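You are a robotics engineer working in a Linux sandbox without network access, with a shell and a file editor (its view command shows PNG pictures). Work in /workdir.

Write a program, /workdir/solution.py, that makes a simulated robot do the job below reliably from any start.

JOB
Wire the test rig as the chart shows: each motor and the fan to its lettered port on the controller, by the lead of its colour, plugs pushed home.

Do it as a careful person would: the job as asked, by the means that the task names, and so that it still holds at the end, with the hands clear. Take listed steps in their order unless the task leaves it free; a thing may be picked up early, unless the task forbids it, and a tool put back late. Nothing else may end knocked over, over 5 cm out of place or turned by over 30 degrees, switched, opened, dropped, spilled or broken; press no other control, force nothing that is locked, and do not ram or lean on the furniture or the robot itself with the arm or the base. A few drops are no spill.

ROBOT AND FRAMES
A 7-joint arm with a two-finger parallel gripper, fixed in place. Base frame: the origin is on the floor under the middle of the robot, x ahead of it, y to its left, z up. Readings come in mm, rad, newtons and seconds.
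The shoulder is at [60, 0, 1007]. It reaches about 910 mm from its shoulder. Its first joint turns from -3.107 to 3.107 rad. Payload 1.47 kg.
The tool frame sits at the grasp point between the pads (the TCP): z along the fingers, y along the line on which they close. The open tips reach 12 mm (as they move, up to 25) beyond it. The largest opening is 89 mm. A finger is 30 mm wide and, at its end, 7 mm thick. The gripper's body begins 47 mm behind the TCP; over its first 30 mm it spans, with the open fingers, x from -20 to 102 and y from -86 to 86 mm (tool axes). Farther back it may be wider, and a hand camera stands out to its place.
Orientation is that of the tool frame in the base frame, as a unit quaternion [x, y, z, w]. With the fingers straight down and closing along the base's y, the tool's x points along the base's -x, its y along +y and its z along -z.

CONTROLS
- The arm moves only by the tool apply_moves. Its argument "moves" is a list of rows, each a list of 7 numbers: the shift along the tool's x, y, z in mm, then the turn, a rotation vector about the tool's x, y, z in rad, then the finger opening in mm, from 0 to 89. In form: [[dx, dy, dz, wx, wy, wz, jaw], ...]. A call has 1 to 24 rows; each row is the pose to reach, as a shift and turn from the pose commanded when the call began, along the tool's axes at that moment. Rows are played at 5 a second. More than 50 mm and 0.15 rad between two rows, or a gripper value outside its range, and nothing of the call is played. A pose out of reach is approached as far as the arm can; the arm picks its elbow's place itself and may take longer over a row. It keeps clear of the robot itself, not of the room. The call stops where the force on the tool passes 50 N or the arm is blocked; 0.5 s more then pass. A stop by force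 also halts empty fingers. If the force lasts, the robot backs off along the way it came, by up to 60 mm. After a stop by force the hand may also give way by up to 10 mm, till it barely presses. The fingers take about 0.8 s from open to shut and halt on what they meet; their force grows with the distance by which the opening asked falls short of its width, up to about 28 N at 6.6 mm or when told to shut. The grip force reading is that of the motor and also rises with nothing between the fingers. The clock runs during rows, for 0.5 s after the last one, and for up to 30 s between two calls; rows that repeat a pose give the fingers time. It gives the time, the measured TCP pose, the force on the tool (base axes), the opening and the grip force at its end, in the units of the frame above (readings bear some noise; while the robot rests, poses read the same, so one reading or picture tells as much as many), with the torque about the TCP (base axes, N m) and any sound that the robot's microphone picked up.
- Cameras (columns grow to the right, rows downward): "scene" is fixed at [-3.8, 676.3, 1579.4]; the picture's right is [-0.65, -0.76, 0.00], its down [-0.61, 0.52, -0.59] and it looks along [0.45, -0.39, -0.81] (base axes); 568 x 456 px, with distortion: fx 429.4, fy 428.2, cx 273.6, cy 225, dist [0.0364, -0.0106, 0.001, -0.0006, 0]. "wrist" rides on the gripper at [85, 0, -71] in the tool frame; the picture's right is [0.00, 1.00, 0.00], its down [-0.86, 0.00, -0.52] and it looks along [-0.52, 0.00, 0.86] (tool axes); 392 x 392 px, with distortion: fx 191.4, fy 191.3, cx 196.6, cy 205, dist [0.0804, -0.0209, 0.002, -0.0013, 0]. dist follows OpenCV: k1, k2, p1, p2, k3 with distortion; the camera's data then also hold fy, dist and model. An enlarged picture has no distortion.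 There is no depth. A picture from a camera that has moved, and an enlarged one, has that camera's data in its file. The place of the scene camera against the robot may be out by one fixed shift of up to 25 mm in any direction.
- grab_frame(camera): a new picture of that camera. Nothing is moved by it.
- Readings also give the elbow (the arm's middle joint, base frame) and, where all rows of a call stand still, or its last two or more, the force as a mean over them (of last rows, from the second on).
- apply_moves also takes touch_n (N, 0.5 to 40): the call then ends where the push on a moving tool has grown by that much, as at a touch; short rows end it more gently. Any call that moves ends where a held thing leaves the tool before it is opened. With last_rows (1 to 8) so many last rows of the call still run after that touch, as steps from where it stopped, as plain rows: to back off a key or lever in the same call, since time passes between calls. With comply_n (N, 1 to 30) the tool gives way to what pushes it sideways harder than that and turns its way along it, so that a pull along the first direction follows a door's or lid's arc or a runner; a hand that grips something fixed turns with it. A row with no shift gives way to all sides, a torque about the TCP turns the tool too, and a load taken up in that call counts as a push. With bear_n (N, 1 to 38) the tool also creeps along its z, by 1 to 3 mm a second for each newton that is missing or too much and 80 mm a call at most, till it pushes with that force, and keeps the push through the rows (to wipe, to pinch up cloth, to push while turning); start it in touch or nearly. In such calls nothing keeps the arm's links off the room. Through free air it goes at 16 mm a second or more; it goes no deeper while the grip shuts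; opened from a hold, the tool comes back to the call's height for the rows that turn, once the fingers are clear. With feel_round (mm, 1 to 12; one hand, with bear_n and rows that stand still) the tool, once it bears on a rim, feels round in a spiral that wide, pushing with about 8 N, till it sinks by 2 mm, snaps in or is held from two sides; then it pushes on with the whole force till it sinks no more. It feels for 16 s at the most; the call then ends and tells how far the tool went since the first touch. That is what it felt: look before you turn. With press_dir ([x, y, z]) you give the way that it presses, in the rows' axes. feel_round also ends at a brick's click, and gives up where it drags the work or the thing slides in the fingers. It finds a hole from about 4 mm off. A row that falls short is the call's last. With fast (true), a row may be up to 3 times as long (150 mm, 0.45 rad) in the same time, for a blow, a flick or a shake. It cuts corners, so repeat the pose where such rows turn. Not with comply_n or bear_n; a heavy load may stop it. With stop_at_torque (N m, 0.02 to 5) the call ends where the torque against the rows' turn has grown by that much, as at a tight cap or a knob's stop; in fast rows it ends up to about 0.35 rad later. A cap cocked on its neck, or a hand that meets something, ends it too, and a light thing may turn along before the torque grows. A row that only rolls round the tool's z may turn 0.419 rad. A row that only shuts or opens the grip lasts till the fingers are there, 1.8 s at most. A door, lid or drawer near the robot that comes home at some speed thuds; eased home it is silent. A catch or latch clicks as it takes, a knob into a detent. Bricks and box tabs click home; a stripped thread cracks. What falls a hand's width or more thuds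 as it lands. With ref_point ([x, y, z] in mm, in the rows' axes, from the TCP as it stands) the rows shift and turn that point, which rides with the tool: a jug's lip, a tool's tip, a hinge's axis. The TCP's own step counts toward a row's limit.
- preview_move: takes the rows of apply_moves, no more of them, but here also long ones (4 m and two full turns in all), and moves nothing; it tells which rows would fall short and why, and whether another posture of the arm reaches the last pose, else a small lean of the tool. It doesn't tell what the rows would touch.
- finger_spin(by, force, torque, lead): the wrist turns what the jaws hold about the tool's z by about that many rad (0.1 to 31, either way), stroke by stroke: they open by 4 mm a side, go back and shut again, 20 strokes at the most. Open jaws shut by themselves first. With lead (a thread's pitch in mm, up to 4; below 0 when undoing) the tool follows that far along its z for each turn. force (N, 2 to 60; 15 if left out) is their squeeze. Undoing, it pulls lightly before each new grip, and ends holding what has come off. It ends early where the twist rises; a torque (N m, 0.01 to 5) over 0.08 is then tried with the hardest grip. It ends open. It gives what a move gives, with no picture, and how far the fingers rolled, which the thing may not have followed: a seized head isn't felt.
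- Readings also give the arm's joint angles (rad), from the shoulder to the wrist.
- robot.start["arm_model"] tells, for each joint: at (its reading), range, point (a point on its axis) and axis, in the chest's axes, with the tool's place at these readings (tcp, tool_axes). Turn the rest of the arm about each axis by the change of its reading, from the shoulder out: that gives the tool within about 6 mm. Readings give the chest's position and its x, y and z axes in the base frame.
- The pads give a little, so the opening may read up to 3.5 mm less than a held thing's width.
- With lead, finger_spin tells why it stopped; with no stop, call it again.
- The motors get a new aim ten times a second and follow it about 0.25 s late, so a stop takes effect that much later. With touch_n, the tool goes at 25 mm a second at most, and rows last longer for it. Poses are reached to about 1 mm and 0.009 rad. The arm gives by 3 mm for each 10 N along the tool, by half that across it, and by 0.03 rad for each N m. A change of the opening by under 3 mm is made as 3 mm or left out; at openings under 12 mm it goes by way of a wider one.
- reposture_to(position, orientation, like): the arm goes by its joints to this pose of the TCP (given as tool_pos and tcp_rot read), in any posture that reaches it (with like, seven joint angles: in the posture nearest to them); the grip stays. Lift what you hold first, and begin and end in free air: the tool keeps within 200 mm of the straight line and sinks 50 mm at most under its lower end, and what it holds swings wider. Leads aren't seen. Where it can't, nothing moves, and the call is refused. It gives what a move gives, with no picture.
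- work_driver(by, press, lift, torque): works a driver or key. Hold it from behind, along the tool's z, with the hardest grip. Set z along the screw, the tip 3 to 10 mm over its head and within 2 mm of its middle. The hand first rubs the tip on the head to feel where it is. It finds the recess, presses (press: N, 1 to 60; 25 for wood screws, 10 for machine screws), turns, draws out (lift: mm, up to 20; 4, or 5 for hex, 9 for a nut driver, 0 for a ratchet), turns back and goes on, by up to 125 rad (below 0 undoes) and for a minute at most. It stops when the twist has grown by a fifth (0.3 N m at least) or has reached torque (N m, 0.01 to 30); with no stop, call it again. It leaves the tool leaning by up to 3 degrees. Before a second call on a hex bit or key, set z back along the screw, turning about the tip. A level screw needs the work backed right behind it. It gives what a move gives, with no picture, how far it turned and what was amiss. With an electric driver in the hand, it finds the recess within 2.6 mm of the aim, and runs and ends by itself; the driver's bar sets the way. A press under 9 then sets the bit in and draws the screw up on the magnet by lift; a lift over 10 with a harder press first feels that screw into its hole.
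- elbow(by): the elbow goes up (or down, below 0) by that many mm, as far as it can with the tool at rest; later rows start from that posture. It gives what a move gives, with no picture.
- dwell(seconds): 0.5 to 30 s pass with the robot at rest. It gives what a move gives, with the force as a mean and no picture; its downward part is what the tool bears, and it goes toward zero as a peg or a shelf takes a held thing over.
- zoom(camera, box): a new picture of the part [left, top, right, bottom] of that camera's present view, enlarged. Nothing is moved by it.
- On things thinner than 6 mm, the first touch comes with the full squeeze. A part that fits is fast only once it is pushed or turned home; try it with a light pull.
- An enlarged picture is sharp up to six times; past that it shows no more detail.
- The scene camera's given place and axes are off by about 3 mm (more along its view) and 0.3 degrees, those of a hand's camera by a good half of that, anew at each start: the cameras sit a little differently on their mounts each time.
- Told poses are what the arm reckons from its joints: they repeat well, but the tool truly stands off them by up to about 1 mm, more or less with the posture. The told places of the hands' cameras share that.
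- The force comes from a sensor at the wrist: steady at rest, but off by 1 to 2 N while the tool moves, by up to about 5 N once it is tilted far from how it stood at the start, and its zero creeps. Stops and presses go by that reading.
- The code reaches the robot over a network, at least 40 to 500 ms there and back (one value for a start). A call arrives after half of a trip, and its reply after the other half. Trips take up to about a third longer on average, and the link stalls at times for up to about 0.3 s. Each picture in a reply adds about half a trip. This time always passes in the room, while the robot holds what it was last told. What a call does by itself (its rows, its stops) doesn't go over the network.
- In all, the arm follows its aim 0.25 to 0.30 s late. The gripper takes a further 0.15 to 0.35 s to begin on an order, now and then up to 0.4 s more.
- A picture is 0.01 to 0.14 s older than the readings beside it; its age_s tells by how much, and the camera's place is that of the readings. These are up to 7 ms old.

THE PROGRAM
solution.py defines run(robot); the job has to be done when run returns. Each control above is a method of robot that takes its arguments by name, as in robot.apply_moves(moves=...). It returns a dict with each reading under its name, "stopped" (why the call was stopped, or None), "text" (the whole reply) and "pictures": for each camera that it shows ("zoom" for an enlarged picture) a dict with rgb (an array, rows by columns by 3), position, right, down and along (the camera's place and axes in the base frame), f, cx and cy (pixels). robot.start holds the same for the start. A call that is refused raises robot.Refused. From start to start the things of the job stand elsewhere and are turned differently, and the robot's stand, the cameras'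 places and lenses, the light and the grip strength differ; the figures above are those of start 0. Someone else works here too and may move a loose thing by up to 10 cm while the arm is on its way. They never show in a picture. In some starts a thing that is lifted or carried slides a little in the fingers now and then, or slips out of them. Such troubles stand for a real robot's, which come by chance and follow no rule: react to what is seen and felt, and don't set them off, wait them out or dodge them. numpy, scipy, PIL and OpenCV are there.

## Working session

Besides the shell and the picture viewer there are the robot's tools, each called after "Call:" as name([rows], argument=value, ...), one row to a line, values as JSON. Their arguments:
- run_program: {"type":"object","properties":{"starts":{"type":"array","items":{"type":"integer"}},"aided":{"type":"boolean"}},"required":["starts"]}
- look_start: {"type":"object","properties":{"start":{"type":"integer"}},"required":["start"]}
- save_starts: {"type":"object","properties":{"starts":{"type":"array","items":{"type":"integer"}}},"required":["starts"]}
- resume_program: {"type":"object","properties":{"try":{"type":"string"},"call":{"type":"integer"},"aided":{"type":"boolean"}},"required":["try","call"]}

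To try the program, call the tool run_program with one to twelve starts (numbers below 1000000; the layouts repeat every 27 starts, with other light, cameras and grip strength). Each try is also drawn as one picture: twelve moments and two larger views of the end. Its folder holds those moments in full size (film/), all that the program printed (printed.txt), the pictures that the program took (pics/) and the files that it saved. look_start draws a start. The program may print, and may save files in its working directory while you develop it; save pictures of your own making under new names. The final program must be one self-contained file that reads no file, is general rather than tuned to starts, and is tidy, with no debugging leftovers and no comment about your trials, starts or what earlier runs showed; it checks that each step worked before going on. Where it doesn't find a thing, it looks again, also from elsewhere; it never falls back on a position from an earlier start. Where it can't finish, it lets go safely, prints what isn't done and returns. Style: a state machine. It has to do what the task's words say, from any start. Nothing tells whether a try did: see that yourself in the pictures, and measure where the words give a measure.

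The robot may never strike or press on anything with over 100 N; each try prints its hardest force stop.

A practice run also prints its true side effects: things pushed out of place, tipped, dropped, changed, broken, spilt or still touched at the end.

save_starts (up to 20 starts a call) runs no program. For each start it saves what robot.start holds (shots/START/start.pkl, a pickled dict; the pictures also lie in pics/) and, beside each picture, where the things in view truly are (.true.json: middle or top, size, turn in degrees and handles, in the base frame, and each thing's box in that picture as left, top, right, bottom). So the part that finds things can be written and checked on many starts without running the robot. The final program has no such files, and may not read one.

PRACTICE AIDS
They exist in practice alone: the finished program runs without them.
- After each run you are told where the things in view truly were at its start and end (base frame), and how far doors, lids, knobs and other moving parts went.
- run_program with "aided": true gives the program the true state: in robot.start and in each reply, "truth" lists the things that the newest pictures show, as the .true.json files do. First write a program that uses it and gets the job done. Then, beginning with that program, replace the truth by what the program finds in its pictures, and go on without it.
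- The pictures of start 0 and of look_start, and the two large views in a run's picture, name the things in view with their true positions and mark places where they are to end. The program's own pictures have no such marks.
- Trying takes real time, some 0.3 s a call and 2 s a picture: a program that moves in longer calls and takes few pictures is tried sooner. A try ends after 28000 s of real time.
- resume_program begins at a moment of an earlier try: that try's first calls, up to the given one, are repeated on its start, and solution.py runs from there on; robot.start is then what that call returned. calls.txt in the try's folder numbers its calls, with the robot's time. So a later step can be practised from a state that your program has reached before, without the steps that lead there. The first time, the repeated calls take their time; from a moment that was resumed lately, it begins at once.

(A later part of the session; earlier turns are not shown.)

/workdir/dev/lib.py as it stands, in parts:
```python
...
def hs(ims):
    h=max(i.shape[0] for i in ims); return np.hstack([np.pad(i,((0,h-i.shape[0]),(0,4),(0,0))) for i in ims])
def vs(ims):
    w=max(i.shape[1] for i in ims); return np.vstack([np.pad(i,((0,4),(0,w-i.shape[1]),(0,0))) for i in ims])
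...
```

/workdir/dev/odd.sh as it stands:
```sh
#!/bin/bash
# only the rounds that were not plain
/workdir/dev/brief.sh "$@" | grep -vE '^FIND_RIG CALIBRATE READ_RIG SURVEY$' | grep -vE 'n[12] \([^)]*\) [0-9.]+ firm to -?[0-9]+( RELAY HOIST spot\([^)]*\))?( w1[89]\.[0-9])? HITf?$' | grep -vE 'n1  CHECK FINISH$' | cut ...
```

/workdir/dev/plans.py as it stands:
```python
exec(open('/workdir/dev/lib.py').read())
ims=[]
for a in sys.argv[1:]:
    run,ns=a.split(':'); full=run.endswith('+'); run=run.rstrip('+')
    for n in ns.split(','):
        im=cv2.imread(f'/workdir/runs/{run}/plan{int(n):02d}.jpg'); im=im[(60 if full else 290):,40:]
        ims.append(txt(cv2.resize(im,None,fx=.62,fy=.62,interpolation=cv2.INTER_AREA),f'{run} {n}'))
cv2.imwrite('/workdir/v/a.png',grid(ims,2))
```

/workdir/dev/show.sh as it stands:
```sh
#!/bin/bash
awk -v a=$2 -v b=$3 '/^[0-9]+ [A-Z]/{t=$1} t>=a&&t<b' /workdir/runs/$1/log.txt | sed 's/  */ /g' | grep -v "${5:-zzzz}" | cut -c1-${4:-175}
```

Call:
run_program(starts=[72,48,49,50,51,52,53,54,56,57,58,59])

```text
start 72: the program ran to its end; ended at 700 s after 477 calls; force stops 0; side effects: none; picture: runs/023_start72/film.png
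truly, at the start (base frame, mm): red lead middle [544.0, -95.0, 742.0]; red plug middle [546.0, 162.0, 746.0], turned 0.0 degrees; red plug middle [542.0, -351.0, 746.0], turned 180.0 degrees; green lead middle [480.0, 99.0, 743.0]; green plug middle [490.0, 278.0, 746.0], turned -3.0 degrees; green plug middle [469.0, -80.0, 746.0], turned 177.0 degrees; blue lead middle [501.0, -323.0, 743.0]; blue plug middle [499.0, -144.0, 746.0], turned 1.0 degrees; blue plug middle [503.0, -502.0, 746.0], turned -179.0 degrees; yellow lead middle [754.0, -211.0, 743.0]; yellow plug middle [725.0, 43.0, 746.0], turned 7.0 degrees; yellow plug middle [783.0, -466.0, 746.0], turned -173.0 degrees; white lead middle [797.0, -97.0, 742.0]; white plug middle [768.0, 184.0, 746.0], turned 6.0 degrees; white plug middle [825.0, -377.0, 746.0], turned -174.0 degrees
truly, at the end (base frame, mm): red lead middle [503.0, -10.0, 755.0]; red plug middle [608.0, -175.0, 780.0], turned -90.0 degrees; red plug middle [608.0, 140.0, 780.0], turned -90.0 degrees; green lead middle [517.0, -2.0, 764.0]; green plug middle [608.0, 55.0, 780.0], turned -90.0 degrees; green plug middle [608.0, -55.0, 780.0], turned -90.0 degrees; blue lead middle [515.0, -274.0, 762.0]; blue plug middle [608.0, -215.0, 780.0], turned -90.0 degrees; blue plug middle [608.0, -325.0, 780.0], turned -90.0 degrees; yellow lead middle [503.0, -247.0, 756.0]; yellow plug middle [608.0, -95.0, 780.0], turned -90.0 degrees; yellow plug middle [608.0, -409.0, 780.0], turned -92.0 degrees; white lead middle [503.0, -303.0, 757.0]; white plug middle [608.0, -135.0, 781.0], turned -90.0 degrees; white plug middle [609.0, -500.0, 780.0], turned -90.0 degrees

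start 48: the program ran to its end; ended at 725 s after 502 calls; force stops 0; side effects: none; picture: runs/023_start48/film.png
truly, at the start (base frame, mm): red lead middle [391.0, 253.0, 742.0]; red plug middle [218.0, 442.0, 746.0], turned 42.0 degrees; red plug middle [565.0, 64.0, 746.0], turned -138.0 degrees; green lead middle [163.0, 340.0, 743.0]; green plug middle [34.0, 464.0, 746.0], turned 46.0 degrees; green plug middle [292.0, 215.0, 746.0], turned -134.0 degrees; blue lead middle [578.0, 91.0, 743.0]; blue plug middle [460.0, 225.0, 746.0], turned 41.0 degrees; blue plug middle [697.0, -43.0, 746.0], turned -139.0 degrees; yellow lead middle [520.0, 446.0, 743.0]; yellow plug middle [304.0, 581.0, 746.0], turned 54.0 degrees; yellow plug middle [720.0, 292.0, 746.0], turned -139.0 degrees; white lead middle [519.0, 459.0, 742.0]; white plug middle [330.0, 668.0, 746.0], turned 41.0 degrees; white plug middle [698.0, 242.0, 746.0], turned -139.0 degrees; wiring chart middle [629.0, 563.0, 873.0], turned -39.0 degrees
truly, at the end (base frame, mm): red lead middle [287.0, 301.0, 753.0]; red plug middle [225.0, 493.0, 780.0], turned -44.0 degrees; red plug middle [448.0, 271.0, 780.0], turned -45.0 degrees; green lead middle [261.0, 329.0, 764.0]; green plug middle [285.0, 433.0, 781.0], turned -45.0 degrees; green plug middle [363.0, 355.0, 780.0], turned -44.0 degrees; blue lead middle [444.0, 152.0, 762.0]; blue plug middle [554.0, 164.0, 780.0], turned -45.0 degrees; blue plug middle [475.0, 243.0, 781.0], turned -47.0 degrees; yellow lead middle [427.0, 141.0, 755.0]; yellow plug middle [614.0, 104.0, 781.0], turned -46.0 degrees; yellow plug middle [391.0, 327.0, 780.0], turned -45.0 degrees; white lead middle [468.0, 113.0, 766.0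]; white plug middle [420.0, 299.0, 780.0], turned -44.0 degrees; white plug middle [678.0, 41.0, 780.0], turned 135.0 degrees

start 49: the program ran to its end; ended at 667 s after 447 calls; force stops 0; side effects: none; picture: runs/023_start49/film.png
truly, at the start (base frame, mm): red lead middle [382.0, 319.0, 742.0]; red plug middle [224.0, 522.0, 746.0], turned 38.0 degrees; red plug middle [539.0, 117.0, 746.0], turned -142.0 degrees; green lead middle [217.0, 453.0, 743.0]; green plug middle [146.0, 618.0, 746.0], turned 23.0 degrees; green plug middle [288.0, 289.0, 746.0], turned -157.0 degrees; blue lead middle [636.0, 81.0, 743.0]; blue plug middle [511.0, 209.0, 746.0], turned 45.0 degrees; blue plug middle [762.0, -46.0, 746.0], turned -135.0 degrees; yellow lead middle [575.0, 395.0, 743.0]; yellow plug middle [380.0, 561.0, 746.0], turned 50.0 degrees; yellow plug middle [771.0, 229.0, 746.0], turned -130.0 degrees; white lead middle [553.0, 466.0, 742.0]; white plug middle [328.0, 636.0, 746.0], turned 53.0 degrees; white plug middle [777.0, 295.0, 746.0], turned -127.0 degrees
truly, at the end (base frame, mm): red lead middle [295.0, 342.0, 754.0]; red plug middle [260.0, 529.0, 780.0], turned -45.0 degrees; red plug middle [482.0, 306.0, 780.0], turned -46.0 degrees; green lead middle [296.0, 366.0, 761.0]; green plug middle [320.0, 469.0, 780.0], turned -45.0 degrees; green plug middle [398.0, 391.0, 780.0], turned -45.0 degrees; blue lead middle [487.0, 171.0, 762.0]; blue plug middle [511.0, 278.0, 780.0], turned -45.0 degrees; blue plug middle [589.0, 200.0, 780.0], turned -45.0 degrees; yellow lead middle [466.0, 172.0, 755.0]; yellow plug middle [649.0, 140.0, 780.0], turned -45.0 degrees; yellow plug middle [426.0, 363.0,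 780.0], turned -45.0 degrees; white lead middle [498.0, 140.0, 758.0]; white plug middle [455.0, 335.0, 780.0], turned -45.0 degrees; white plug middle [713.0, 77.0, 780.0], turned -45.0 degrees

start 50: the program ran to its end; ended at 1262 s after 868 calls; force stops 2, the hardest at 55 N; side effects: wi white lead a on the floor; wi white lead b on the floor; wi chart on the floor; picture: runs/023_start50/film.png
truly, at the start (base frame, mm): red lead middle [307.0, 341.0, 743.0]; red plug middle [108.0, 503.0, 746.0], turned 50.0 degrees; red plug middle [508.0, 182.0, 746.0], turned -128.0 degrees; green lead middle [158.0, 459.0, 743.0]; green plug middle [4.0, 550.0, 746.0], turned 59.0 degrees; green plug middle [312.0, 367.0, 746.0], turned -121.0 degrees; blue lead middle [533.0, 109.0, 743.0]; blue plug middle [408.0, 237.0, 746.0], turned 46.0 degrees; blue plug middle [652.0, -25.0, 746.0], turned -141.0 degrees; yellow lead middle [539.0, 398.0, 743.0]; yellow plug middle [346.0, 567.0, 746.0], turned 49.0 degrees; yellow plug middle [732.0, 229.0, 746.0], turned -131.0 degrees; white lead middle [603.0, 407.0, 744.0]; white plug middle [424.0, 623.0, 747.0], turned 47.0 degrees; white plug middle [786.0, 194.0, 746.0], turned -139.0 degrees; folded green t-shirt middle [-13.0, 751.0, 771.0], turned -44.0 degrees
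truly, at the end (base frame, mm): red lead middle [300.0, 306.0, 753.0]; red plug middle [225.0, 493.0, 780.0], turned -44.0 degrees; red plug middle [447.0, 271.0, 780.0], turned -46.0 degrees; green lead middle [276.0, 324.0, 766.0]; green plug middle [285.0, 433.0, 780.0], turned -46.0 degrees; green plug middle [363.0, 355.0, 780.0], turned -44.0 degrees; blue lead middle [440.0, 167.0, 757.0]; blue plug middle [476.0, 242.0, 779.0], turned -45.0 degrees; blue plug middle [554.0, 164.0, 780.0], turned -44.0 degrees; yellow lead middle [423.0, 145.0, 755.0]; yellow plug middle [391.0, 327.0, 780.0], turned -44.0 degrees; yellow plug middle [613.0, 105.0, 780.0], turned -46.0 degrees; white lead middle [491.0, -509.0, 14.0]; white plug middle [412.0, -605.0, 7.0], turned -34.0 degrees
Not done: the white lead

start 51: the program ran to its end; ended at 662 s after 449 calls; force stops 0; side effects: none; picture: runs/023_start51/film.png
truly, at the start (base frame, mm): red lead middle [471.0, 243.0, 742.0]; red plug middle [271.0, 403.0, 746.0], turned 51.0 degrees; red plug middle [672.0, 83.0, 746.0], turned -129.0 degrees; green lead middle [316.0, 399.0, 743.0]; green plug middle [182.0, 518.0, 746.0], turned 48.0 degrees; green plug middle [448.0, 279.0, 746.0], turned -132.0 degrees; blue lead middle [491.0, 128.0, 743.0]; blue plug middle [341.0, 226.0, 746.0], turned 57.0 degrees; blue plug middle [641.0, 31.0, 746.0], turned -123.0 degrees; yellow lead middle [586.0, 375.0, 743.0]; yellow plug middle [408.0, 559.0, 746.0], turned 44.0 degrees; yellow plug middle [765.0, 191.0, 746.0], turned -136.0 degrees; white lead middle [526.0, 497.0, 742.0]; white plug middle [316.0, 685.0, 746.0], turned 48.0 degrees; white plug middle [736.0, 309.0, 746.0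], turned -132.0 degrees
truly, at the end (base frame, mm): red lead middle [358.0, 302.0, 754.0]; red plug middle [296.0, 493.0, 780.0], turned -44.0 degrees; green lead middle [330.0, 328.0, 762.0]; green plug middle [356.0, 433.0, 780.0], turned -45.0 degrees; blue lead middle [511.0, 153.0, 760.0]; blue plug middle [546.0, 243.0, 780.0], turned -46.0 degrees; blue plug middle [624.0, 165.0, 780.0], turned -45.0 degrees; yellow lead middle [494.0, 148.0, 754.0]; yellow plug middle [684.0, 105.0, 780.0], turned -46.0 degrees; white lead middle [536.0, 103.0, 754.0]; white plug middle [748.0, 41.0, 780.0], turned -45.0 degrees

start 52: the program ran to its end; ended at 666 s after 463 calls; force stops 0; side effects: none; picture: runs/023_start52/film.png
truly, at the start (base frame, mm): red lead middle [493.0, -62.0, 743.0]; red plug middle [475.0, 194.0, 746.0], turned 2.0 degrees; red plug middle [519.0, -317.0, 750.0], turned -172.0 degrees; green lead middle [529.0, 237.0, 744.0]; green plug middle [595.0, 403.0, 746.0], turned -20.0 degrees; green plug middle [449.0, 78.0, 747.0], turned 151.0 degrees; blue lead middle [525.0, -333.0, 743.0]; blue plug middle [468.0, -163.0, 746.0], turned 18.0 degrees; blue plug middle [579.0, -504.0, 746.0], turned -162.0 degrees; yellow lead middle [768.0, 4.0, 743.0]; yellow plug middle [800.0, 258.0, 746.0], turned -7.0 degrees; yellow plug middle [736.0, -251.0, 746.0], turned 173.0 degrees; white lead middle [827.0, -37.0, 742.0]; white plug middle [872.0, 242.0, 746.0], turned -9.0 degrees; white plug middle [782.0, -315.0, 746.0], turned 171.0 degrees
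truly, at the end (base frame, mm): red lead middle [505.0, 71.0, 755.0]; red plug middle [608.0, 240.0, 780.0], turned -89.0 degrees; red plug middle [608.0, -75.0, 780.0], turned -89.0 degrees; green lead middle [518.0, 99.0, 762.0]; green plug middle [608.0, 155.0, 780.0], turned -90.0 degrees; green plug middle [608.0, 45.0, 780.0], turned -89.0 degrees; blue lead middle [526.0, -138.0, 764.0]; blue plug middle [607.0, -114.0, 780.0], turned -94.0 degrees; blue plug middle [608.0, -225.0, 780.0], turned -90.0 degrees; yellow lead middle [502.0, -158.0, 756.0]; yellow plug middle [608.0, -310.0, 781.0], turned -90.0 degrees; yellow plug middle [608.0, 5.0, 780.0], turned -90.0 degrees; white lead middle [495.0, -212.0, 755.0]; white plug middle [609.0, -400.0, 780.0], turned -90.0 degrees; white plug middle [608.0, -35.0, 780.0], turned -90.0 degrees

start 53: the program ran to its end; ended at 1025 s after 557 calls; force stops 0; side effects: none; picture: runs/023_start53/film.png
truly, at the start (base frame, mm): red lead middle [381.0, -126.0, 742.0]; red plug middle [405.0, 129.0, 746.0], turned -5.0 degrees; red plug middle [357.0, -382.0, 746.0], turned 175.0 degrees; green lead middle [360.0, 39.0, 743.0]; green plug middle [364.0, 218.0, 746.0], turned -1.0 degrees; green plug middle [356.0, -140.0, 746.0], turned 179.0 degrees; blue lead middle [475.0, -458.0, 743.0]; blue plug middle [492.0, -280.0, 746.0], turned -5.0 degrees; blue plug middle [458.0, -637.0, 746.0], turned 175.0 degrees; yellow lead middle [707.0, -199.0, 743.0]; yellow plug middle [733.0, 56.0, 746.0], turned -6.0 degrees; yellow plug middle [674.0, -454.0, 746.0], turned 170.0 degrees; white lead middle [696.0, -108.0, 742.0]; white plug middle [712.0, 174.0, 746.0], turned -3.0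 degrees; white plug middle [673.0, -389.0, 746.0], turned 173.0 degrees
truly, at the end (base frame, mm): red lead middle [402.0, -71.0, 755.0]; red plug middle [508.0, 90.0, 780.0], turned -89.0 degrees; red plug middle [508.0, -225.0, 780.0], turned -90.0 degrees; green lead middle [418.0, -51.0, 763.0]; green plug middle [508.0, 5.0, 780.0], turned -90.0 degrees; green plug middle [508.0, -105.0, 780.0], turned -89.0 degrees; blue lead middle [415.0, -325.0, 762.0]; blue plug middle [508.0, -265.0, 780.0], turned -90.0 degrees; blue plug middle [508.0, -375.0, 780.0], turned -89.0 degrees; yellow lead middle [405.0, -293.0, 764.0]; yellow plug middle [508.0, -460.0, 781.0], turned -91.0 degrees; yellow plug middle [508.0, -145.0, 780.0], turned -89.0 degrees; white lead middle [401.0, -354.0, 757.0]; white plug middle [508.0, -185.0, 780.0], turned -90.0 degrees; white plug middle [508.0, -550.0, 780.0], turned -89.0 degrees

start 54: the program ran to its end; ended at 692 s after 444 calls; force stops 0; side effects: none; picture: runs/023_start54/film.png
truly, at the start (base frame, mm): red lead middle [351.0, 368.0, 742.0]; red plug middle [162.0, 541.0, 746.0], turned 47.0 degrees; red plug middle [540.0, 194.0, 746.0], turned -133.0 degrees; green lead middle [346.0, 426.0, 743.0]; green plug middle [230.0, 563.0, 746.0], turned 40.0 degrees; green plug middle [461.0, 290.0, 746.0], turned -140.0 degrees; blue lead middle [517.0, 125.0, 743.0]; blue plug middle [388.0, 249.0, 746.0], turned 46.0 degrees; blue plug middle [646.0, 1.0, 746.0], turned -134.0 degrees; yellow lead middle [597.0, 372.0, 743.0]; yellow plug middle [406.0, 542.0, 746.0], turned 48.0 degrees; yellow plug middle [790.0, 202.0, 746.0], turned -130.0 degrees; white lead middle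 [547.0, 472.0, 742.0]; white plug middle [356.0, 680.0, 746.0], turned 42.0 degrees; white plug middle [737.0, 264.0, 746.0], turned -136.0 degrees
truly, at the end (base frame, mm): red lead middle [329.0, 311.0, 755.0]; red plug middle [518.0, 271.0, 780.0], turned -46.0 degrees; red plug middle [295.0, 494.0, 780.0], turned -45.0 degrees; green lead middle [330.0, 329.0, 761.0]; green plug middle [434.0, 355.0, 780.0], turned -45.0 degrees; green plug middle [355.0, 433.0, 781.0], turned -45.0 degrees; blue lead middle [522.0, 136.0, 762.0]; blue plug middle [546.0, 242.0, 780.0], turned -46.0 degrees; blue plug middle [624.0, 165.0, 780.0], turned -45.0 degrees; yellow lead middle [493.0, 147.0, 757.0]; yellow plug middle [462.0, 327.0, 780.0], turned -44.0 degrees; yellow plug middle [684.0, 105.0, 780.0], turned -46.0 degrees; white lead middle [540.0, 91.0, 756.0]; white plug middle [748.0, 41.0, 780.0], turned -45.0 degrees; white plug middle [490.0, 299.0, 781.0], turned -45.0 degrees

start 56: the program ran to its end; ended at 721 s after 487 calls; force stops 0; side effects: none; picture: runs/023_start56/film.png
truly, at the start (base frame, mm): red lead middle [329.0, 228.0, 742.0]; red plug middle [127.0, 386.0, 746.0], turned 52.0 degrees; red plug middle [530.0, 70.0, 746.0], turned -128.0 degrees; green lead middle [123.0, 435.0, 743.0]; green plug middle [-5.0, 560.0, 746.0], turned 46.0 degrees; green plug middle [251.0, 309.0, 746.0], turned -134.0 degrees; blue lead middle [505.0, 143.0, 743.0]; blue plug middle [388.0, 278.0, 746.0], turned 41.0 degrees; blue plug middle [623.0, 8.0, 746.0], turned -139.0 degrees; yellow lead middle [474.0, 442.0, 743.0]; yellow plug middle [288.0, 619.0, 746.0], turned 46.0 degrees; yellow plug middle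 [660.0, 265.0, 746.0], turned -134.0 degrees; white lead middle [539.0, 427.0, 742.0]; white plug middle [335.0, 622.0, 746.0], turned 46.0 degrees; white plug middle [743.0, 232.0, 746.0], turned -134.0 degrees
truly, at the end (base frame, mm): red lead middle [232.0, 337.0, 755.0]; red plug middle [190.0, 529.0, 780.0], turned -44.0 degrees; red plug middle [412.0, 306.0, 780.0], turned -45.0 degrees; green lead middle [225.0, 365.0, 764.0]; green plug middle [249.0, 469.0, 780.0], turned -46.0 degrees; green plug middle [327.0, 391.0, 780.0], turned -44.0 degrees; blue lead middle [401.0, 207.0, 761.0]; blue plug middle [440.0, 278.0, 780.0], turned -46.0 degrees; blue plug middle [518.0, 200.0, 780.0], turned -47.0 degrees; yellow lead middle [386.0, 183.0, 755.0]; yellow plug middle [356.0, 363.0, 780.0], turned -45.0 degrees; yellow plug middle [578.0, 140.0, 780.0], turned -45.0 degrees; white lead middle [427.0, 149.0, 763.0]; white plug middle [384.0, 335.0, 780.0], turned -45.0 degrees; white plug middle [642.0, 77.0, 780.0], turned 135.0 degrees

start 57: the program ran to its end; ended at 787 s after 496 calls; force stops 0; side effects: none; picture: runs/023_start57/film.png
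truly, at the start (base frame, mm): red lead middle [439.0, 274.0, 742.0]; red plug middle [278.0, 474.0, 746.0], turned 40.0 degrees; red plug middle [606.0, 79.0, 746.0], turned -138.0 degrees; green lead middle [352.0, 335.0, 744.0]; green plug middle [206.0, 439.0, 746.0], turned 55.0 degrees; green plug middle [498.0, 233.0, 747.0], turned -122.0 degrees; blue lead middle [518.0, 134.0, 743.0]; blue plug middle [394.0, 263.0, 746.0], turned 44.0 degrees; blue plug middle [643.0, 6.0, 746.0], turned -136.0 degrees; yellow lead middle [660.0, 321.0, 743.0]; yellow plug middle [462.0, 485.0, 746.0], turned 52.0 degrees; yellow plug middle [853.0, 152.0, 746.0], turned -132.0 degrees; white lead middle [477.0, 495.0, 742.0]; white plug middle [292.0, 707.0, 746.0], turned 41.0 degrees; white plug middle [663.0, 284.0, 746.0], turned -139.0 degrees; folded green t-shirt middle [58.0, 751.0, 771.0], turned -44.0 degrees
truly, at the end (base frame, mm): red lead middle [358.0, 302.0, 754.0]; red plug middle [296.0, 493.0, 780.0], turned -44.0 degrees; red plug middle [518.0, 271.0, 780.0], turned -45.0 degrees; green lead middle [331.0, 328.0, 761.0]; green plug middle [433.0, 355.0, 780.0], turned -45.0 degrees; green plug middle [355.0, 433.0, 780.0], turned -45.0 degrees; blue lead middle [511.0, 154.0, 760.0]; blue plug middle [546.0, 243.0, 780.0], turned -47.0 degrees; blue plug middle [624.0, 165.0, 780.0], turned -45.0 degrees; yellow lead middle [495.0, 146.0, 755.0]; yellow plug middle [462.0, 327.0, 780.0], turned -44.0 degrees; yellow plug middle [684.0, 105.0, 780.0], turned -46.0 degrees; white lead middle [535.0, 105.0, 754.0]; white plug middle [490.0, 299.0, 780.0], turned -45.0 degrees; white plug middle [748.0, 41.0, 780.0], turned -45.0 degrees

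start 58: the program ran to its end; ended at 905 s after 526 calls; force stops 0; side effects: none; picture: runs/023_start58/film.png
truly, at the start (base frame, mm): red lead middle [574.0, 74.0, 742.0]; red plug middle [583.0, 331.0, 746.0], turned -2.0 degrees; red plug middle [566.0, -182.0, 746.0], turned 176.0 degrees; green lead middle [468.0, 200.0, 743.0]; green plug middle [472.0, 379.0, 746.0], turned -1.0 degrees; green plug middle [463.0, 21.0, 746.0], turned 179.0 degrees; blue lead middle [529.0, -298.0, 743.0]; blue plug middle [524.0, -120.0, 746.0], turned 8.0 degrees; blue plug middle [512.0, -476.0, 746.0], turned 172.0 degrees; yellow lead middle [761.0, -56.0, 743.0]; yellow plug middle [751.0, 200.0, 746.0], turned 2.0 degrees; yellow plug middle [772.0, -313.0, 746.0], turned -178.0 degrees; white lead middle [794.0, 76.0, 742.0]; white plug middle [740.0, 353.0, 746.0], turned 11.0 degrees; white plug middle [848.0, -201.0, 746.0], turned -169.0 degrees
truly, at the end (base frame, mm): red lead middle [501.0, 85.0, 755.0]; red plug middle [608.0, 240.0, 780.0], turned -90.0 degrees; red plug middle [608.0, -74.0, 780.0], turned -91.0 degrees; green lead middle [517.0, 99.0, 764.0]; green plug middle [608.0, 155.0, 780.0], turned -90.0 degrees; green plug middle [608.0, 45.0, 780.0], turned -90.0 degrees; blue lead middle [515.0, -175.0, 761.0]; blue plug middle [608.0, -115.0, 780.0], turned -90.0 degrees; blue plug middle [608.0, -225.0, 780.0], turned -89.0 degrees; yellow lead middle [502.0, -146.0, 757.0]; yellow plug middle [608.0, 5.0, 780.0], turned -89.0 degrees; yellow plug middle [608.0, -310.0, 780.0], turned -91.0 degrees; white lead middle [500.0, -204.0, 758.0]; white plug middle [608.0, -35.0, 780.0], turned -90.0 degrees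; white plug middle [608.0, -400.0, 780.0], turned -89.0 degrees

start 59: the program ran to its end; ended at 798 s after 548 calls; force stops 0; side effects: none; picture: runs/023_start59/film.png
truly, at the start (base frame, mm): red lead middle [398.0, 202.0, 743.0]; red plug middle [179.0, 335.0, 746.0], turned 59.0 degrees; red plug middle [616.0, 67.0, 746.0], turned -121.0 degrees; green lead middle [172.0, 355.0, 743.0]; green plug middle [44.0, 480.0, 746.0], turned 45.0 degrees; green plug middle [299.0, 229.0, 746.0], turned -135.0 degrees; blue lead middle [488.0, 16.0, 743.0]; blue plug middle [355.0, 137.0, 746.0], turned 48.0 degrees; blue plug middle [621.0, -103.0, 746.0], turned -132.0 degrees; yellow lead middle [578.0, 355.0, 743.0]; yellow plug middle [381.0, 520.0, 748.0], turned 51.0 degrees; yellow plug middle [773.0, 188.0, 746.0], turned -130.0 degrees; white lead middle [492.0, 408.0, 742.0]; white plug middle [310.0, 623.0, 746.0], turned 40.0 degrees; white plug middle [675.0, 193.0, 746.0], turned -140.0 degrees
truly, at the end (base frame, mm): red lead middle [287.0, 302.0, 757.0]; red plug middle [225.0, 493.0, 780.0], turned -44.0 degrees; red plug middle [448.0, 271.0, 780.0], turned -45.0 degrees; green lead middle [274.0, 326.0, 762.0]; green plug middle [285.0, 433.0, 780.0], turned -45.0 degrees; green plug middle [362.0, 356.0, 780.0], turned -46.0 degrees; blue lead middle [440.0, 155.0, 761.0]; blue plug middle [476.0, 243.0, 780.0], turned -46.0 degrees; blue plug middle [554.0, 165.0, 781.0], turned -45.0 degrees; yellow lead middle [424.0, 146.0, 755.0]; yellow plug middle [391.0, 327.0, 780.0], turned -45.0 degrees; yellow plug middle [614.0, 104.0, 780.0], turned -45.0 degrees; white lead middle [467.0, 99.0, 754.0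]; white plug middle [420.0, 299.0, 780.0], turned -45.0 degrees; white plug middle [678.0, 41.0, 780.0], turned -45.0 degrees
```

```bash
cd /workdir; dev/odd.sh $(cd runs; ls -d 023_*)
```

```text
== 023_start48
64 01 green n2 (-32 -160 h0) 2.9 firm to -79 HIT [fit005 seat 0.74]
440 08 yellow n1 (388 -92 h12) 0.7 firm to 274 [fit045 held 0.76] HITf
567 10 white n1 (418 -122 h24) 0.0 firm to 365 w12.0 PUT_DOWN
598 11 white n1 (438 -98 h6) 0.0 firm to 365 w12.0 PUT_DOWN
629 12 white n1 (-352 -130 h-48) 6.0 weak to 365 [fit065 held 0.73] PUT_DOWN
707 14 white n1  CHECK [fit074 seat 0.75] FINISH
== 023_start49
432 08 yellow n1 (376 -84 h18) 0.0 firm to 275 w12.0 PUT_DOWN
604 11 white n1 (416 -116 h30) 0.0 firm to 365 [fit061 held 0.77] HIT
== 023_start50
136 02 green n1 (82 -112 h12) 0.0 firm to -79 [fit010 held 0.61] <'the plug does not show between the fingers')> RECOVER PUT_DOWN
203 04 blue n2 (36 -62 h180) 3.2 firm to 79 w18.8 PUT_DOWN
360 08 red n1 (122 -38 h24) 7.2 weak to 40 UNHOOK PUT_DOWN
527 11 yellow n1 (366 -108 h18) 0.0 firm to 275 HIT [fit061 seat 0.79]
655 13 white n0  UNPLUG <682.2 ['heard: pop']> HOIST spot(360 -100) <728.5 stopped in row 10: the force on the tool passed its limit at 54 N (the rea> <'stopped in row 10: the force on the tool passed its limit at 54 N (the readings> RECOVER PUT_DOWN <729.7 stopped in row 3: the force on the tool pa
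733 <734.8 ['heard: thud, thud, thud']> 14 white n0  RAKE
760 15 white n0  RAKE
790 16 white n0  RAKE
820 17 white n0  RAKE
844 18 white n0  RAKE
870 19 white n0  RAKE
900 20 white n0  RAKE
930 21 white n0  RAKE
957 22 white n0  RAKE
987 23 white n0  RAKE
1015 24 white n0  RAKE
1041 25 white n0  RAKE
1072 26 white n0  RAKE
1100 27 white n0  RAKE
1130 28 white n0  RAKE
1159 29 white n0  RAKE
1186 30 white n0  RAKE
1214 31 white n0  RAKE
1244 32 white n0  CHECK [fit072 seat 0.79] FINISH
== 023_start51
139 03 green n2 (-16 -56 h-0) 9.3 firm to -79 <164.7 stopped in row 1: the held thing left the tool; the commanded pose is now > w0.0 <'stopped in row 1: the held thing left the tool; the commanded pose is now the m> RECOVER LET_GO
641 12 white n1  CHECK [fit071 seat 0.70] FINISH
== 023_start52
425 09 white n2 (278 164 h-6) 10.6 weak to 365 RELAY w19.2 HOIST spot(430 -100) PUT_DOWN
569 11 white n1 (-52 -122 h156) 3.0 firm to 0 [fit062 held 0.79] MISSf aim 0.5 felt err [-0.7 -6.6  3.7] F [  1.   9. -12.] [(13, 9.6), (6, 4.8), (13, 4.7), (20, 4.4), (23, 4.1), (-9, 6.6), 't24'] HITf <643.6 [-11.6 12.8 -1.5]>
== 023_start53
92 01 green n2 (-46 -164 h-6) 0.8 firm to -79 HIT [fit005 seat 0.76]
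284 05 blue n2 (96 -28 h174) 5.3 firm to 79 w18.8 PUT_DOWN
431 08 yellow n2 (-240 214 h174) 0.0 firm to -39 RELAY HOIST spot(360 -100) [fit044 held 0.71] MISSf aim 0.5 felt err [-1.2 -9.5 -4.2] F [-0.  0.  0.] [(7, 7.5), (13, 7.4), (9, 5.8), (13, 5.7), (17, 5.1), (20, 4.3), (21, 3.6), (0, 9.5), 't30'] [fit045 held 0.63] <'the plug does not show between the 
684 10 yellow n1 (304 -106 h-18) 0.0 firm to 274 w12.0 PUT_DOWN
723 11 yellow n1 (350 -98 h-6) 0.0 firm to 274 w12.0 PUT_DOWN
762 12 yellow n1 (284 -124 h36) 0.0 firm to 274 MISSf aim 0.5 felt err [ -1.6 -14.    3.5] F [-0. -0.  0.] [(7, 6.6), (11, 6.4), (14, 6.1), (1, 1.5), (6, 1.4), (10, 1.2), (13, 1.1), (15, 1.1), (19, 0.9), (21, 0.7), (23, 0.6), (0, 14.0), 't24'] HIT
== 023_start54
65 01 green n2 (-370 -8 h174) 0.0 firm to -189 RELAY HOIST spot(-320 -130) HIT [fit005 seat 0.74]
671 11 white n1  CHECK [fit062 seat 0.76] FINISH
== 023_start56
178 03 green n2 (-76 -124 h0) 6.9 firm to -79 w18.7 MISSf aim 0.5 felt err [ -5.8 -11.3   6. ] F [-0.  0. -0.] [(7, 7.0), (11, 6.8), (15, 6.7), (7, 7.5), (15, 7.4), (0, 11.3), 't24'] HIT
592 10 white n1 (438 -112 h18) 0.0 firm to 364 w12.1 PUT_DOWN
622 11 white n1 (432 -96 h6) 0.0 firm to 364 w12.1 PUT_DOWN
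== 023_start57
75 01 green n2 (-300 -114 h-168) 1.2 firm to -189 RELAY HOIST spot(-250 -100) HIT [fit005 seat 0.79]
165 02 green n1 (-290 -58 h126) 4.2 firm to -189 <'the fingers met something')> RECOVER LET_GO
185 03 green n1 (-290 -58 h120) 7.1 firm to -189 PUT_DOWN
440 09 yellow n2 (-152 98 h-174) 6.4 firm to -40 RELAY [fit045 held 0.79] HOIST spot(360 -100) PUT_DOWN
722 13 white n1 (394 -112 h30) 0.0 firm to 365 [fit067 held 0.77] HIT
764 14 white n1  CHECK [fit072 seat 0.79] FINISH
== 023_start58
88 01 green n2 (-56 -158 h0) 1.3 firm to -80 HIT [fit005 seat 0.79]
177 03 red n2 (148 -54 h-6) 1.5 firm to 40 MISS aim 0.5  err [  1.6 -15.7  -0.5] F [ 0.  1. -1.] [(5, 6.4), (8, 5.0), (12, 4.1), (14, 4.0), (20, 3.6), (22, 2.8), (-1, 15.7), 't13'] MISS aim 2.5  err [  0.7 -14.9   1.3] F [ 0.  0. -1.] [(6, 6.0), (8, 4.9), (10, 4.3), (15, 3.1), (16, 1.6), (22, 0.8), 
256 04 red n1 (-358 -36 h180) 0.0 firm to -275 UNHOOK HIT
410 07 yellow n2 (-234 132 h180) 3.0 firm to -39 RELAY HOIST spot(360 -100) PUT_DOWN
609 10 white n2 (-388 120 h-168) 3.0 firm to 0 RELAY w18.9 HOIST spot(430 -100) MISSf aim 0.5 felt err [ 1.  -4.8  3.5] F [ 11.  17. -14.] [(10, 7.7), (4, 3.6), (11, 3.5), (17, 3.4), (23, 3.2), (-17, 4.8), 't26'] [fit059 held 0.61] <'the plug does not show between the fingers')> RECOVER PUT_DOWN
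790 12 white n1 (410 -102 h42) 0.0 firm to 365 PUT_DOWN
875 14 white n1  CHECK [fit084 seat 0.75] FINISH
== 023_start59
148 03 green n2 (-38 -146 h0) 3.0 firm to -79 w18.7 MISSf aim 0.5 felt err [ -1.9 -14.8   3.4] F [-0. -0. -0.] [(7, 6.6), (11, 6.4), (17, 6.2), (2, 3.5), (7, 3.4), (10, 3.3), (15, 3.0), (19, 2.8), (23, 2.5), (0, 14.8), 't21'] MISSf aim 2.5 felt err [ -1.5 -14.6   4.5] F [-0. -0. -0.] [(6, 6.4), (10,
319 06 red n2 (-194 -154 h-162) 3.1 firm to -274 w18.7 [fit034 held 0.00] <'the plug does not show between the fingers')> RECOVER PUT_DOWN <350.1 stopped in row 1: the held thing left the tool; the commanded pose is now > <'stopped in row 1: the held thing left the tool; the commanded pose is now th
533 10 yellow n1 (348 -22 h42) 13.8 weak to 275 [fit056 held 0.78] UNHOOK PUT_DOWN
701 13 white n1 (418 -112 h30) 0.0 firm to 365 w11.9 [fit072 held 0.76] PUT_DOWN
== 023_start72
214 05 red n1 (-296 -74 h180) 0.0 firm to -275 RELAY <247.2 stopped in row 2: the held thing left the tool; the commanded pose is now > <'stopped in row 2: the held thing left the tool; the commanded pose is now the m> RECOVER LET_GO
345 07 red n1 (-386 -116 h162) 0.0 firm to -275 w12.0 PUT_DOWN
```

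View /workdir/runs/023_start50/film.png

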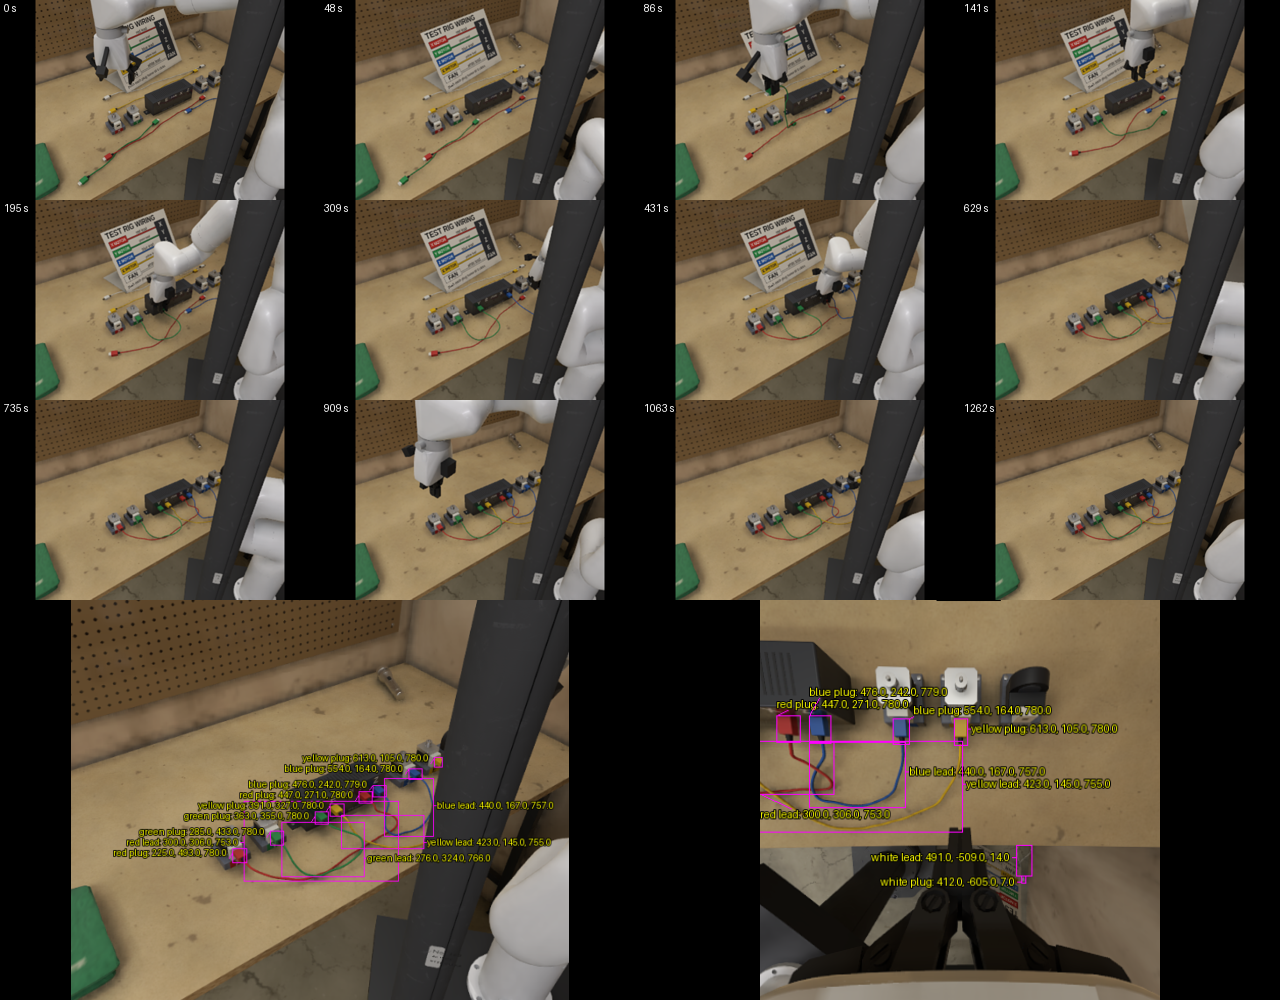

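```bash
cd /workdir; dev/show.sh 023_start50 540 760 260; ls runs/023_start50/film; python3 dev/plans.py 023_start50:0,11,12
```

```text
549 INSERT yellow
 fit060 held 0.92 (276.0 -52.9 70.4 h90 u0 r0) moved [-0. -0. -0.1] intool [ 9. -0.4 21.5] pitch 4.0 roll 0.4
 PUSH HIT True yellow socket [275.1 -0.2 40.6] aim 0.5 err [ 0.5 0.7 -0.4] F [ 2. -9. 1.] [(4, 6.2), (8, 5.7), (9, 4.4), (13, 3.6), (9, -0.7), 't6']
558 RELEASE yellow
 fit061 seat 0.79 (274.7 -12.3 41.1 h90 u-0 r0) moved [2.4 0.4 0.5] intool [91.1 -0.2 95.2] pitch 21.8 roll -0.1
564 CHOOSE yellow
 plan12 white ['(-224.0 222.0 6.0 h-174 u0 r0)', '(334.0 174.0 6.0 h-6 u0 r0)'] take (-224.0 222.0 6.0 h-174 u0 r0) cost 1.5 firm to 0 RELAY
578 PICK white
 fit062 look 1.00 (-224.9 220.1 5.5 h-178 u-6 r0) moved [ 1.1 1.8 -0.5] intool [ 5.2 -8.3 113.6] pitch 10.6 roll -4.7
 fit063 look 0.99 (-224.5 220.5 5.5 h-178 u-6 r0) moved [-0.4 -0.4 -0. ] intool [ 9.2 -0.6 55.3] pitch 3.8 roll -5.3
 fit064 look 0.92 (-224.5 220.5 5.5 h-178 u-6 r1) moved [-0. 0. 0.] intool [ 7.4 0.3 20.9] pitch 3.7 roll -5.9
 width 18.5 tool (-217.9 218.5 26.6 h-178 u-2 r175)
 fit065 held 0.82 (-223.3 218.6 68.2 h-179 u-6 r-1) moved [-0. 0.6 -0.1] intool [ 7.4 -0.6 20.9] pitch 4.1 roll -3.8
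597 HOIST white
607 LAY white
 spot (430.0 -100.0 6.0 h0 u0 r0)
635 PAY_OUT white
641 INSERT white
 fit066 held 0.91 (-2.1 -55.5 67.9 h90 u-3 r-1) moved [-0.2 0.2 0.2] intool [ 7.2 -0.8 20.7] pitch 7.2 roll -3.0
 PUSH HIT True white socket [ 0.1 -0.2 40. ] aim 0.5 err [ 0.6 0.3 -0.7] F [ 0. -11. 0.] [(7, 7.0), (8, 5.5), (13, 4.4), (16, 3.7), (11, -0.3), 't6']
649 RELEASE white
 fit067 seat 0.87 (-0.2 -12.4 40.6 h91 u-0 r-0) moved [2.2 0.3 0.5] intool [89.6 -0.7 95.4] pitch 21.8 roll -0.0
655 CHOOSE white
 plan13 white []
671 UNPLUG white
 fit068 seat 0.85 (0.1 -12.3 40.6 h91 u-0 r-0) moved [ 2.3 -0.1 0.5] intool [90.6 0.8 94.6] pitch 21.8 roll 0.2
 width 18.5 tool (0.1 -23.2 60.0 h90 u6 r180)
 !! 682.2 None ['heard: pop']
 fit069 held 0.96 (0.7 -52.0 69.2 h90 u2 r-2) moved [ 1.9 0.3 -2.1] intool [10.6 -0.4 22.7] pitch 4.2 roll 2.4
683 HOIST white
692 LAY white
 spot (360.0 -100.0 6.0 h0 u0 r0)
726 PAY_OUT white
 !! 728.5 stopped in row 10: the force on the tool passed its limit at 54 N (the readings are from after the stop); the commanded pose is now the measured one []
 SETBACK Setback('stopped in row 10: the force on the tool passed its limit at 54 N (the readings are from after the stop); the commanded pose is now the measured one') 
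728 RECOVER white
728 PUT_DOWN white
 !! 729.7 stopped in row 3: the force on the tool passed its limit at 55 N (the readings are from after the stop); the commanded pose is now the measured one []
 SETBACK Setback('stopped in row 3: the force on the tool passed its limit at 55 N (the readings are from after the stop); the commanded pose is now the measured one') 
730 LET_GO white
733 CHOOSE white
 !! 734.8 None ['heard: thud, thud, thud']
 plan14 white []
746 RAKE white
00_0s.png
01_48s.png
02_86s.png
03_141s.png
04_195s.png
05_309s.png
06_431s.png
07_629s.png
08_735s.png
09_909s.png
10_1063s.png
11_1262s.png
```

View /workdir/v/a.png

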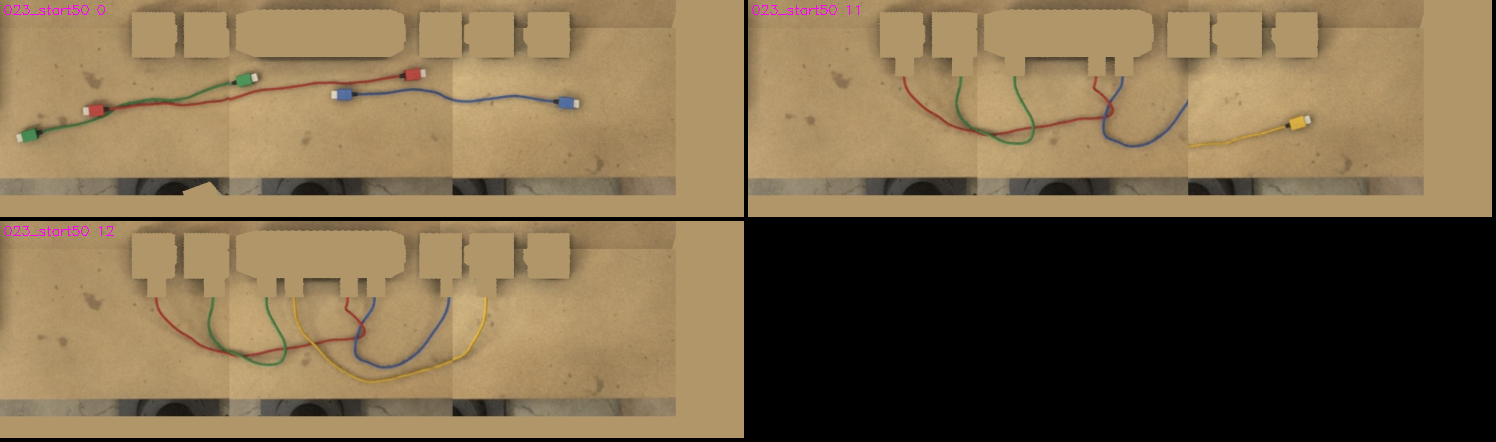

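```bash
cd /workdir; python3 - <<'E'
exec(open('/workdir/dev/lib.py').read())
r='runs/023_start50/'
a=cv2.imread(r+'plan12.jpg'); b=cv2.imread(r+'plan13.jpg'); print(a.shape)
f=[cv2.imread(r+'film/'+n) for n in('00_0s.png','06_431s.png','07_629s.png')]
print(f[0].shape)
cv2.imwrite('v/a.png',vs([a[:400],b,hs([i[:330,:440] for i in f])]))
E
grep -n "" runs/023_start50/joints.txt | awk '$2=="hoist"||$2=="lay"' | tail -40 | cut -c1-170; ls runs/023_start50/pics | tail -400 | head -0; awk '$2>575 && $2<660' runs/023_start50/calls.txt
```

```text
(640, 1240, 3)
(400, 640, 3)
45:85.9 hoist 1.009 -0.194 0.276 2.021 0.056 1.306 -1.346 | 169.0 410.0 1043.0 | 448.64 -1.3 | 44.0 2.0 1304.0 | 0.263 0.965 0.0 -0.001
46:91.3 hoist 0.887 -0.265 0.08 1.766 0.023 1.641 -1.644 | 273.0 322.0 1158.0 | 504.65 -1.62 | 40.0 -18.2 1303.0 | 0.263 0.965 0.0 -0.001
47:97.2 lay 0.78 -0.393 -0.119 1.979 -0.044 1.55 -1.604 | 350.0 210.0 1122.0 | 458.24 -1.65 | 19.1 -49.8 1297.9 | 0.419 0.908 0.002 0.0
48:102.7 lay 0.78 -0.398 -0.119 2.002 -0.044 1.532 -1.604 | 350.0 210.0 1115.0 | 452.8 -1.65 | 18.1 -50.1 1297.0 | 0.419 0.908 0.002 0.0
49:108.1 lay 0.778 -0.403 -0.119 2.028 -0.045 1.51 -1.604 | 350.0 210.0 1108.0 | 446.64 -1.65 | 17.0 -50.9 1297.0 | 0.419 0.908 0.002 0.0
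50:113.5 lay 0.778 -0.407 -0.119 2.051 -0.045 1.492 -1.604 | 350.0 210.0 1101.0 | 441.64 -1.65 | 16.1 -51.7 1297.0 | 0.419 0.908 0.002 0.0
51:117.1 lay 0.777 -0.407 -0.119 2.065 -0.045 1.48 -1.604 | 350.0 210.0 1097.0 | 438.33 -1.65 | 16.1 -51.7 1297.0 | 0.419 0.908 0.002 0.0
52:119.7 lay 0.827 -0.428 -0.003 2.285 -0.002 1.281 -1.454 | 300.0 259.0 1026.0 | 384.06 -1.45 | 9.8 -54.1 1295.0 | 0.419 0.908 0.001 0.0
251:475.6 hoist 0.538 0.417 0.155 0.977 -0.077 1.541 -1.759 | 556.0 364.0 1166.0 | 622.35 -1.79 | 197.9 92.1 1254.1 | 0.348 0.932 0.086 0.06
252:481.0 hoist 0.284 0.241 0.093 1.051 -0.038 0.911 -2.059 | 691.0 233.0 1364.0 | 614.8 -2.08 | 174.2 37.8 1279.0 | 0.31 0.835 0.295 0.344
253:486.9 lay 0.054 0.169 -0.037 0.988 0.009 1.772 -2.423 | 570.0 13.0 1270.0 | 621.25 -2.42 | 160.8 2.9 1286.9 | 0.34 0.935 0.04 0.098
254:492.3 lay 0.054 0.143 -0.037 1.049 0.009 1.737 -2.423 | 570.0 13.0 1263.0 | 615.29 -2.42 | 153.8 2.8 1289.0 | 0.34 0.935 0.04 0.098
255:497.7 lay 0.056 0.122 -0.037 1.1 0.007 1.707 -2.423 | 570.0 13.0 1256.0 | 609.8 -2.42 | 147.9 3.2 1291.0 | 0.34 0.934 0.039 0.099
256:503.2 lay 0.056 0.101 -0.035 1.152 0.005 1.676 -2.421 | 570.0 13.0 1248.0 | 603.91 -2.42 | 142.0 3.0 1293.0 | 0.34 0.935 0.04 0.098
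257:506.8 lay 0.056 0.091 -0.035 1.178 0.005 1.66 -2.421 | 569.0 13.0 1244.0 | 600.54 -2.42 | 138.8 3.1 1293.9 | 0.34 0.934 0.039 0.099
258:509.4 lay 0.113 -0.176 0.03 1.696 -0.019 1.408 -2.3 | 520.0 62.0 1174.0 | 517.98 -2.31 | 59.9 1.9 1305.0 | 0.34 0.934 0.039 0.099
308:601.1 hoist 0.48 0.391 0.152 1.025 -0.072 1.309 -1.789 | 609.0 359.0 1194.0 | 618.45 -1.82 | 198.1 80.8 1258.1 | 0.354 0.912 0.169 0.121
309:606.6 hoist 0.215 0.281 0.084 1.016 -0.042 0.688 -2.103 | 731.0 189.0 1411.0 | 618.6 -2.12 | 187.9 32.0 1273.9 | 0.304 0.78 0.329 0.436
310:612.5 lay -0.033 0.129 -0.049 1.023 0.014 1.569 -2.69 | 600.0 -39.0 1306.0 | 617.8 -2.68 | 149.8 -6.1 1291.0 | 0.256 0.944 0.042 0.204
311:617.9 lay -0.033 0.108 -0.047 1.073 0.012 1.541 -2.69 | 600.0 -39.0 1300.0 | 612.66 -2.68 | 144.1 -5.2 1293.0 | 0.255 0.944 0.041 0.204
312:623.3 lay -0.031 0.087 -0.047 1.126 0.01 1.508 -2.688 | 600.0 -39.0 1292.0 | 607.18 -2.68 | 138.2 -4.9 1294.0 | 0.256 0.944 0.041 0.204
313:628.7 lay -0.031 0.07 -0.047 1.173 0.009 1.48 -2.688 | 600.0 -39.0 1285.0 | 601.28 -2.68 | 132.2 -5.0 1296.0 | 0.256 0.944 0.041 0.204
314:632.4 lay -0.03 0.056 -0.045 1.203 0.007 1.463 -2.686 | 600.0 -38.0 1281.0 | 597.43 -2.68 | 129.2 -4.0 1297.1 | 0.256 0.944 0.041 0.204
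315:635.0 lay 0.096 -0.23 -0.044 1.733 -0.061 1.22 -2.555 | 551.0 11.0 1210.0 | 510.92 -2.6 | 44.8 -4.1 1304.0 | 0.255 0.944 0.041 0.205
343:686.6 hoist 0.799 -0.188 -0.096 1.578 -0.019 1.756 -0.08 | 366.0 250.0 1195.0 | 540.77 -0.1 | 61.0 -6.0 1304.9 | 0.925 0.381 -0.002 0.001
344:692.1 hoist 0.773 -0.138 -0.065 0.935 -0.021 1.876 -0.08 | 355.0 242.0 1413.0 | 625.82 -0.09 | 71.0 6.0 1304.0 | 0.9 0.369 0.222 -0.068
345:698.0 lay 0.688 -0.122 -0.339 0.991 -0.099 1.707 -1.527 | 475.0 107.0 1413.0 | 620.99 -1.58 | 82.1 -5.0 1304.2 | 0.588 0.76 0.214 0.174
346:703.4 lay 0.497 0.11 -0.567 0.988 0.08 1.693 -2.651 | 566.0 5.0 1320.0 | 621.26 -2.61 | 140.0 10.9 1292.9 | 0.253 0.95 0.047 0.177
347:709.0 lay 0.513 0.079 -0.557 1.051 0.054 1.658 -2.639 | 566.0 5.0 1312.0 | 615.27 -2.61 | 132.1 9.1 1296.1 | 0.253 0.95 0.048 0.176
348:714.4 lay 0.525 0.051 -0.548 1.105 0.033 1.627 -2.628 | 565.0 5.0 1306.0 | 609.55 -2.61 | 125.0 5.9 1297.1 | 0.253 0.95 0.048 0.176
349:719.8 lay 0.534 0.026 -0.539 1.155 0.014 1.597 -2.62 | 565.0 5.0 1299.0 | 603.37 -2.61 | 119.1 4.0 1299.0 | 0.253 0.95 0.047 0.177
350:723.4 lay 0.541 0.009 -0.532 1.192 0.002 1.574 -2.613 | 565.0 5.0 1293.0 | 599.01 -2.61 | 115.0 2.0 1300.1 | 0.253 0.95 0.047 0.177
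351:726.1 lay 0.721 -0.311 -0.442 1.703 -0.234 1.365 -2.34 | 516.0 55.0 1224.0 | 516.22 -2.51 | 42.0 -45.8 1301.0 | 0.253 0.95 0.047 0.177
416 575.1 s zoom
417 578.1 s reposture_to
418 578.1 s zoom
419 581.1 s reposture_to
420 586.4 s apply_moves
421 586.5 s zoom
422 588.6 s apply_moves
423 588.7 s zoom
424 590.0 s apply_moves
425 591.1 s apply_moves
426 593.3 s apply_moves
427 594.1 s apply_moves
428 594.2 s zoom
429 595.8 s apply_moves
430 596.9 s apply_moves
431 597.0 s zoom
432 601.1 s apply_moves
433 606.6 s apply_moves
434 612.5 s apply_moves
435 617.9 s apply_moves
436 623.3 s apply_moves
437 628.7 s apply_moves
438 632.4 s apply_moves
439 635.0 s apply_moves
440 640.4 s apply_moves
441 641.2 s apply_moves
442 643.2 s apply_moves
443 643.3 s zoom
444 644.6 s apply_moves
445 645.8 s apply_moves
446 646.6 s apply_moves
447 647.5 s apply_moves
448 648.3 s apply_moves
449 649.1 s apply_moves
450 649.9 s apply_moves
451 651.1 s apply_moves
452 652.1 s apply_moves
453 654.6 s apply_moves
454 654.6 s zoom
455 656.2 s apply_moves
456 658.6 s reposture_to
457 658.7 s zoom
```

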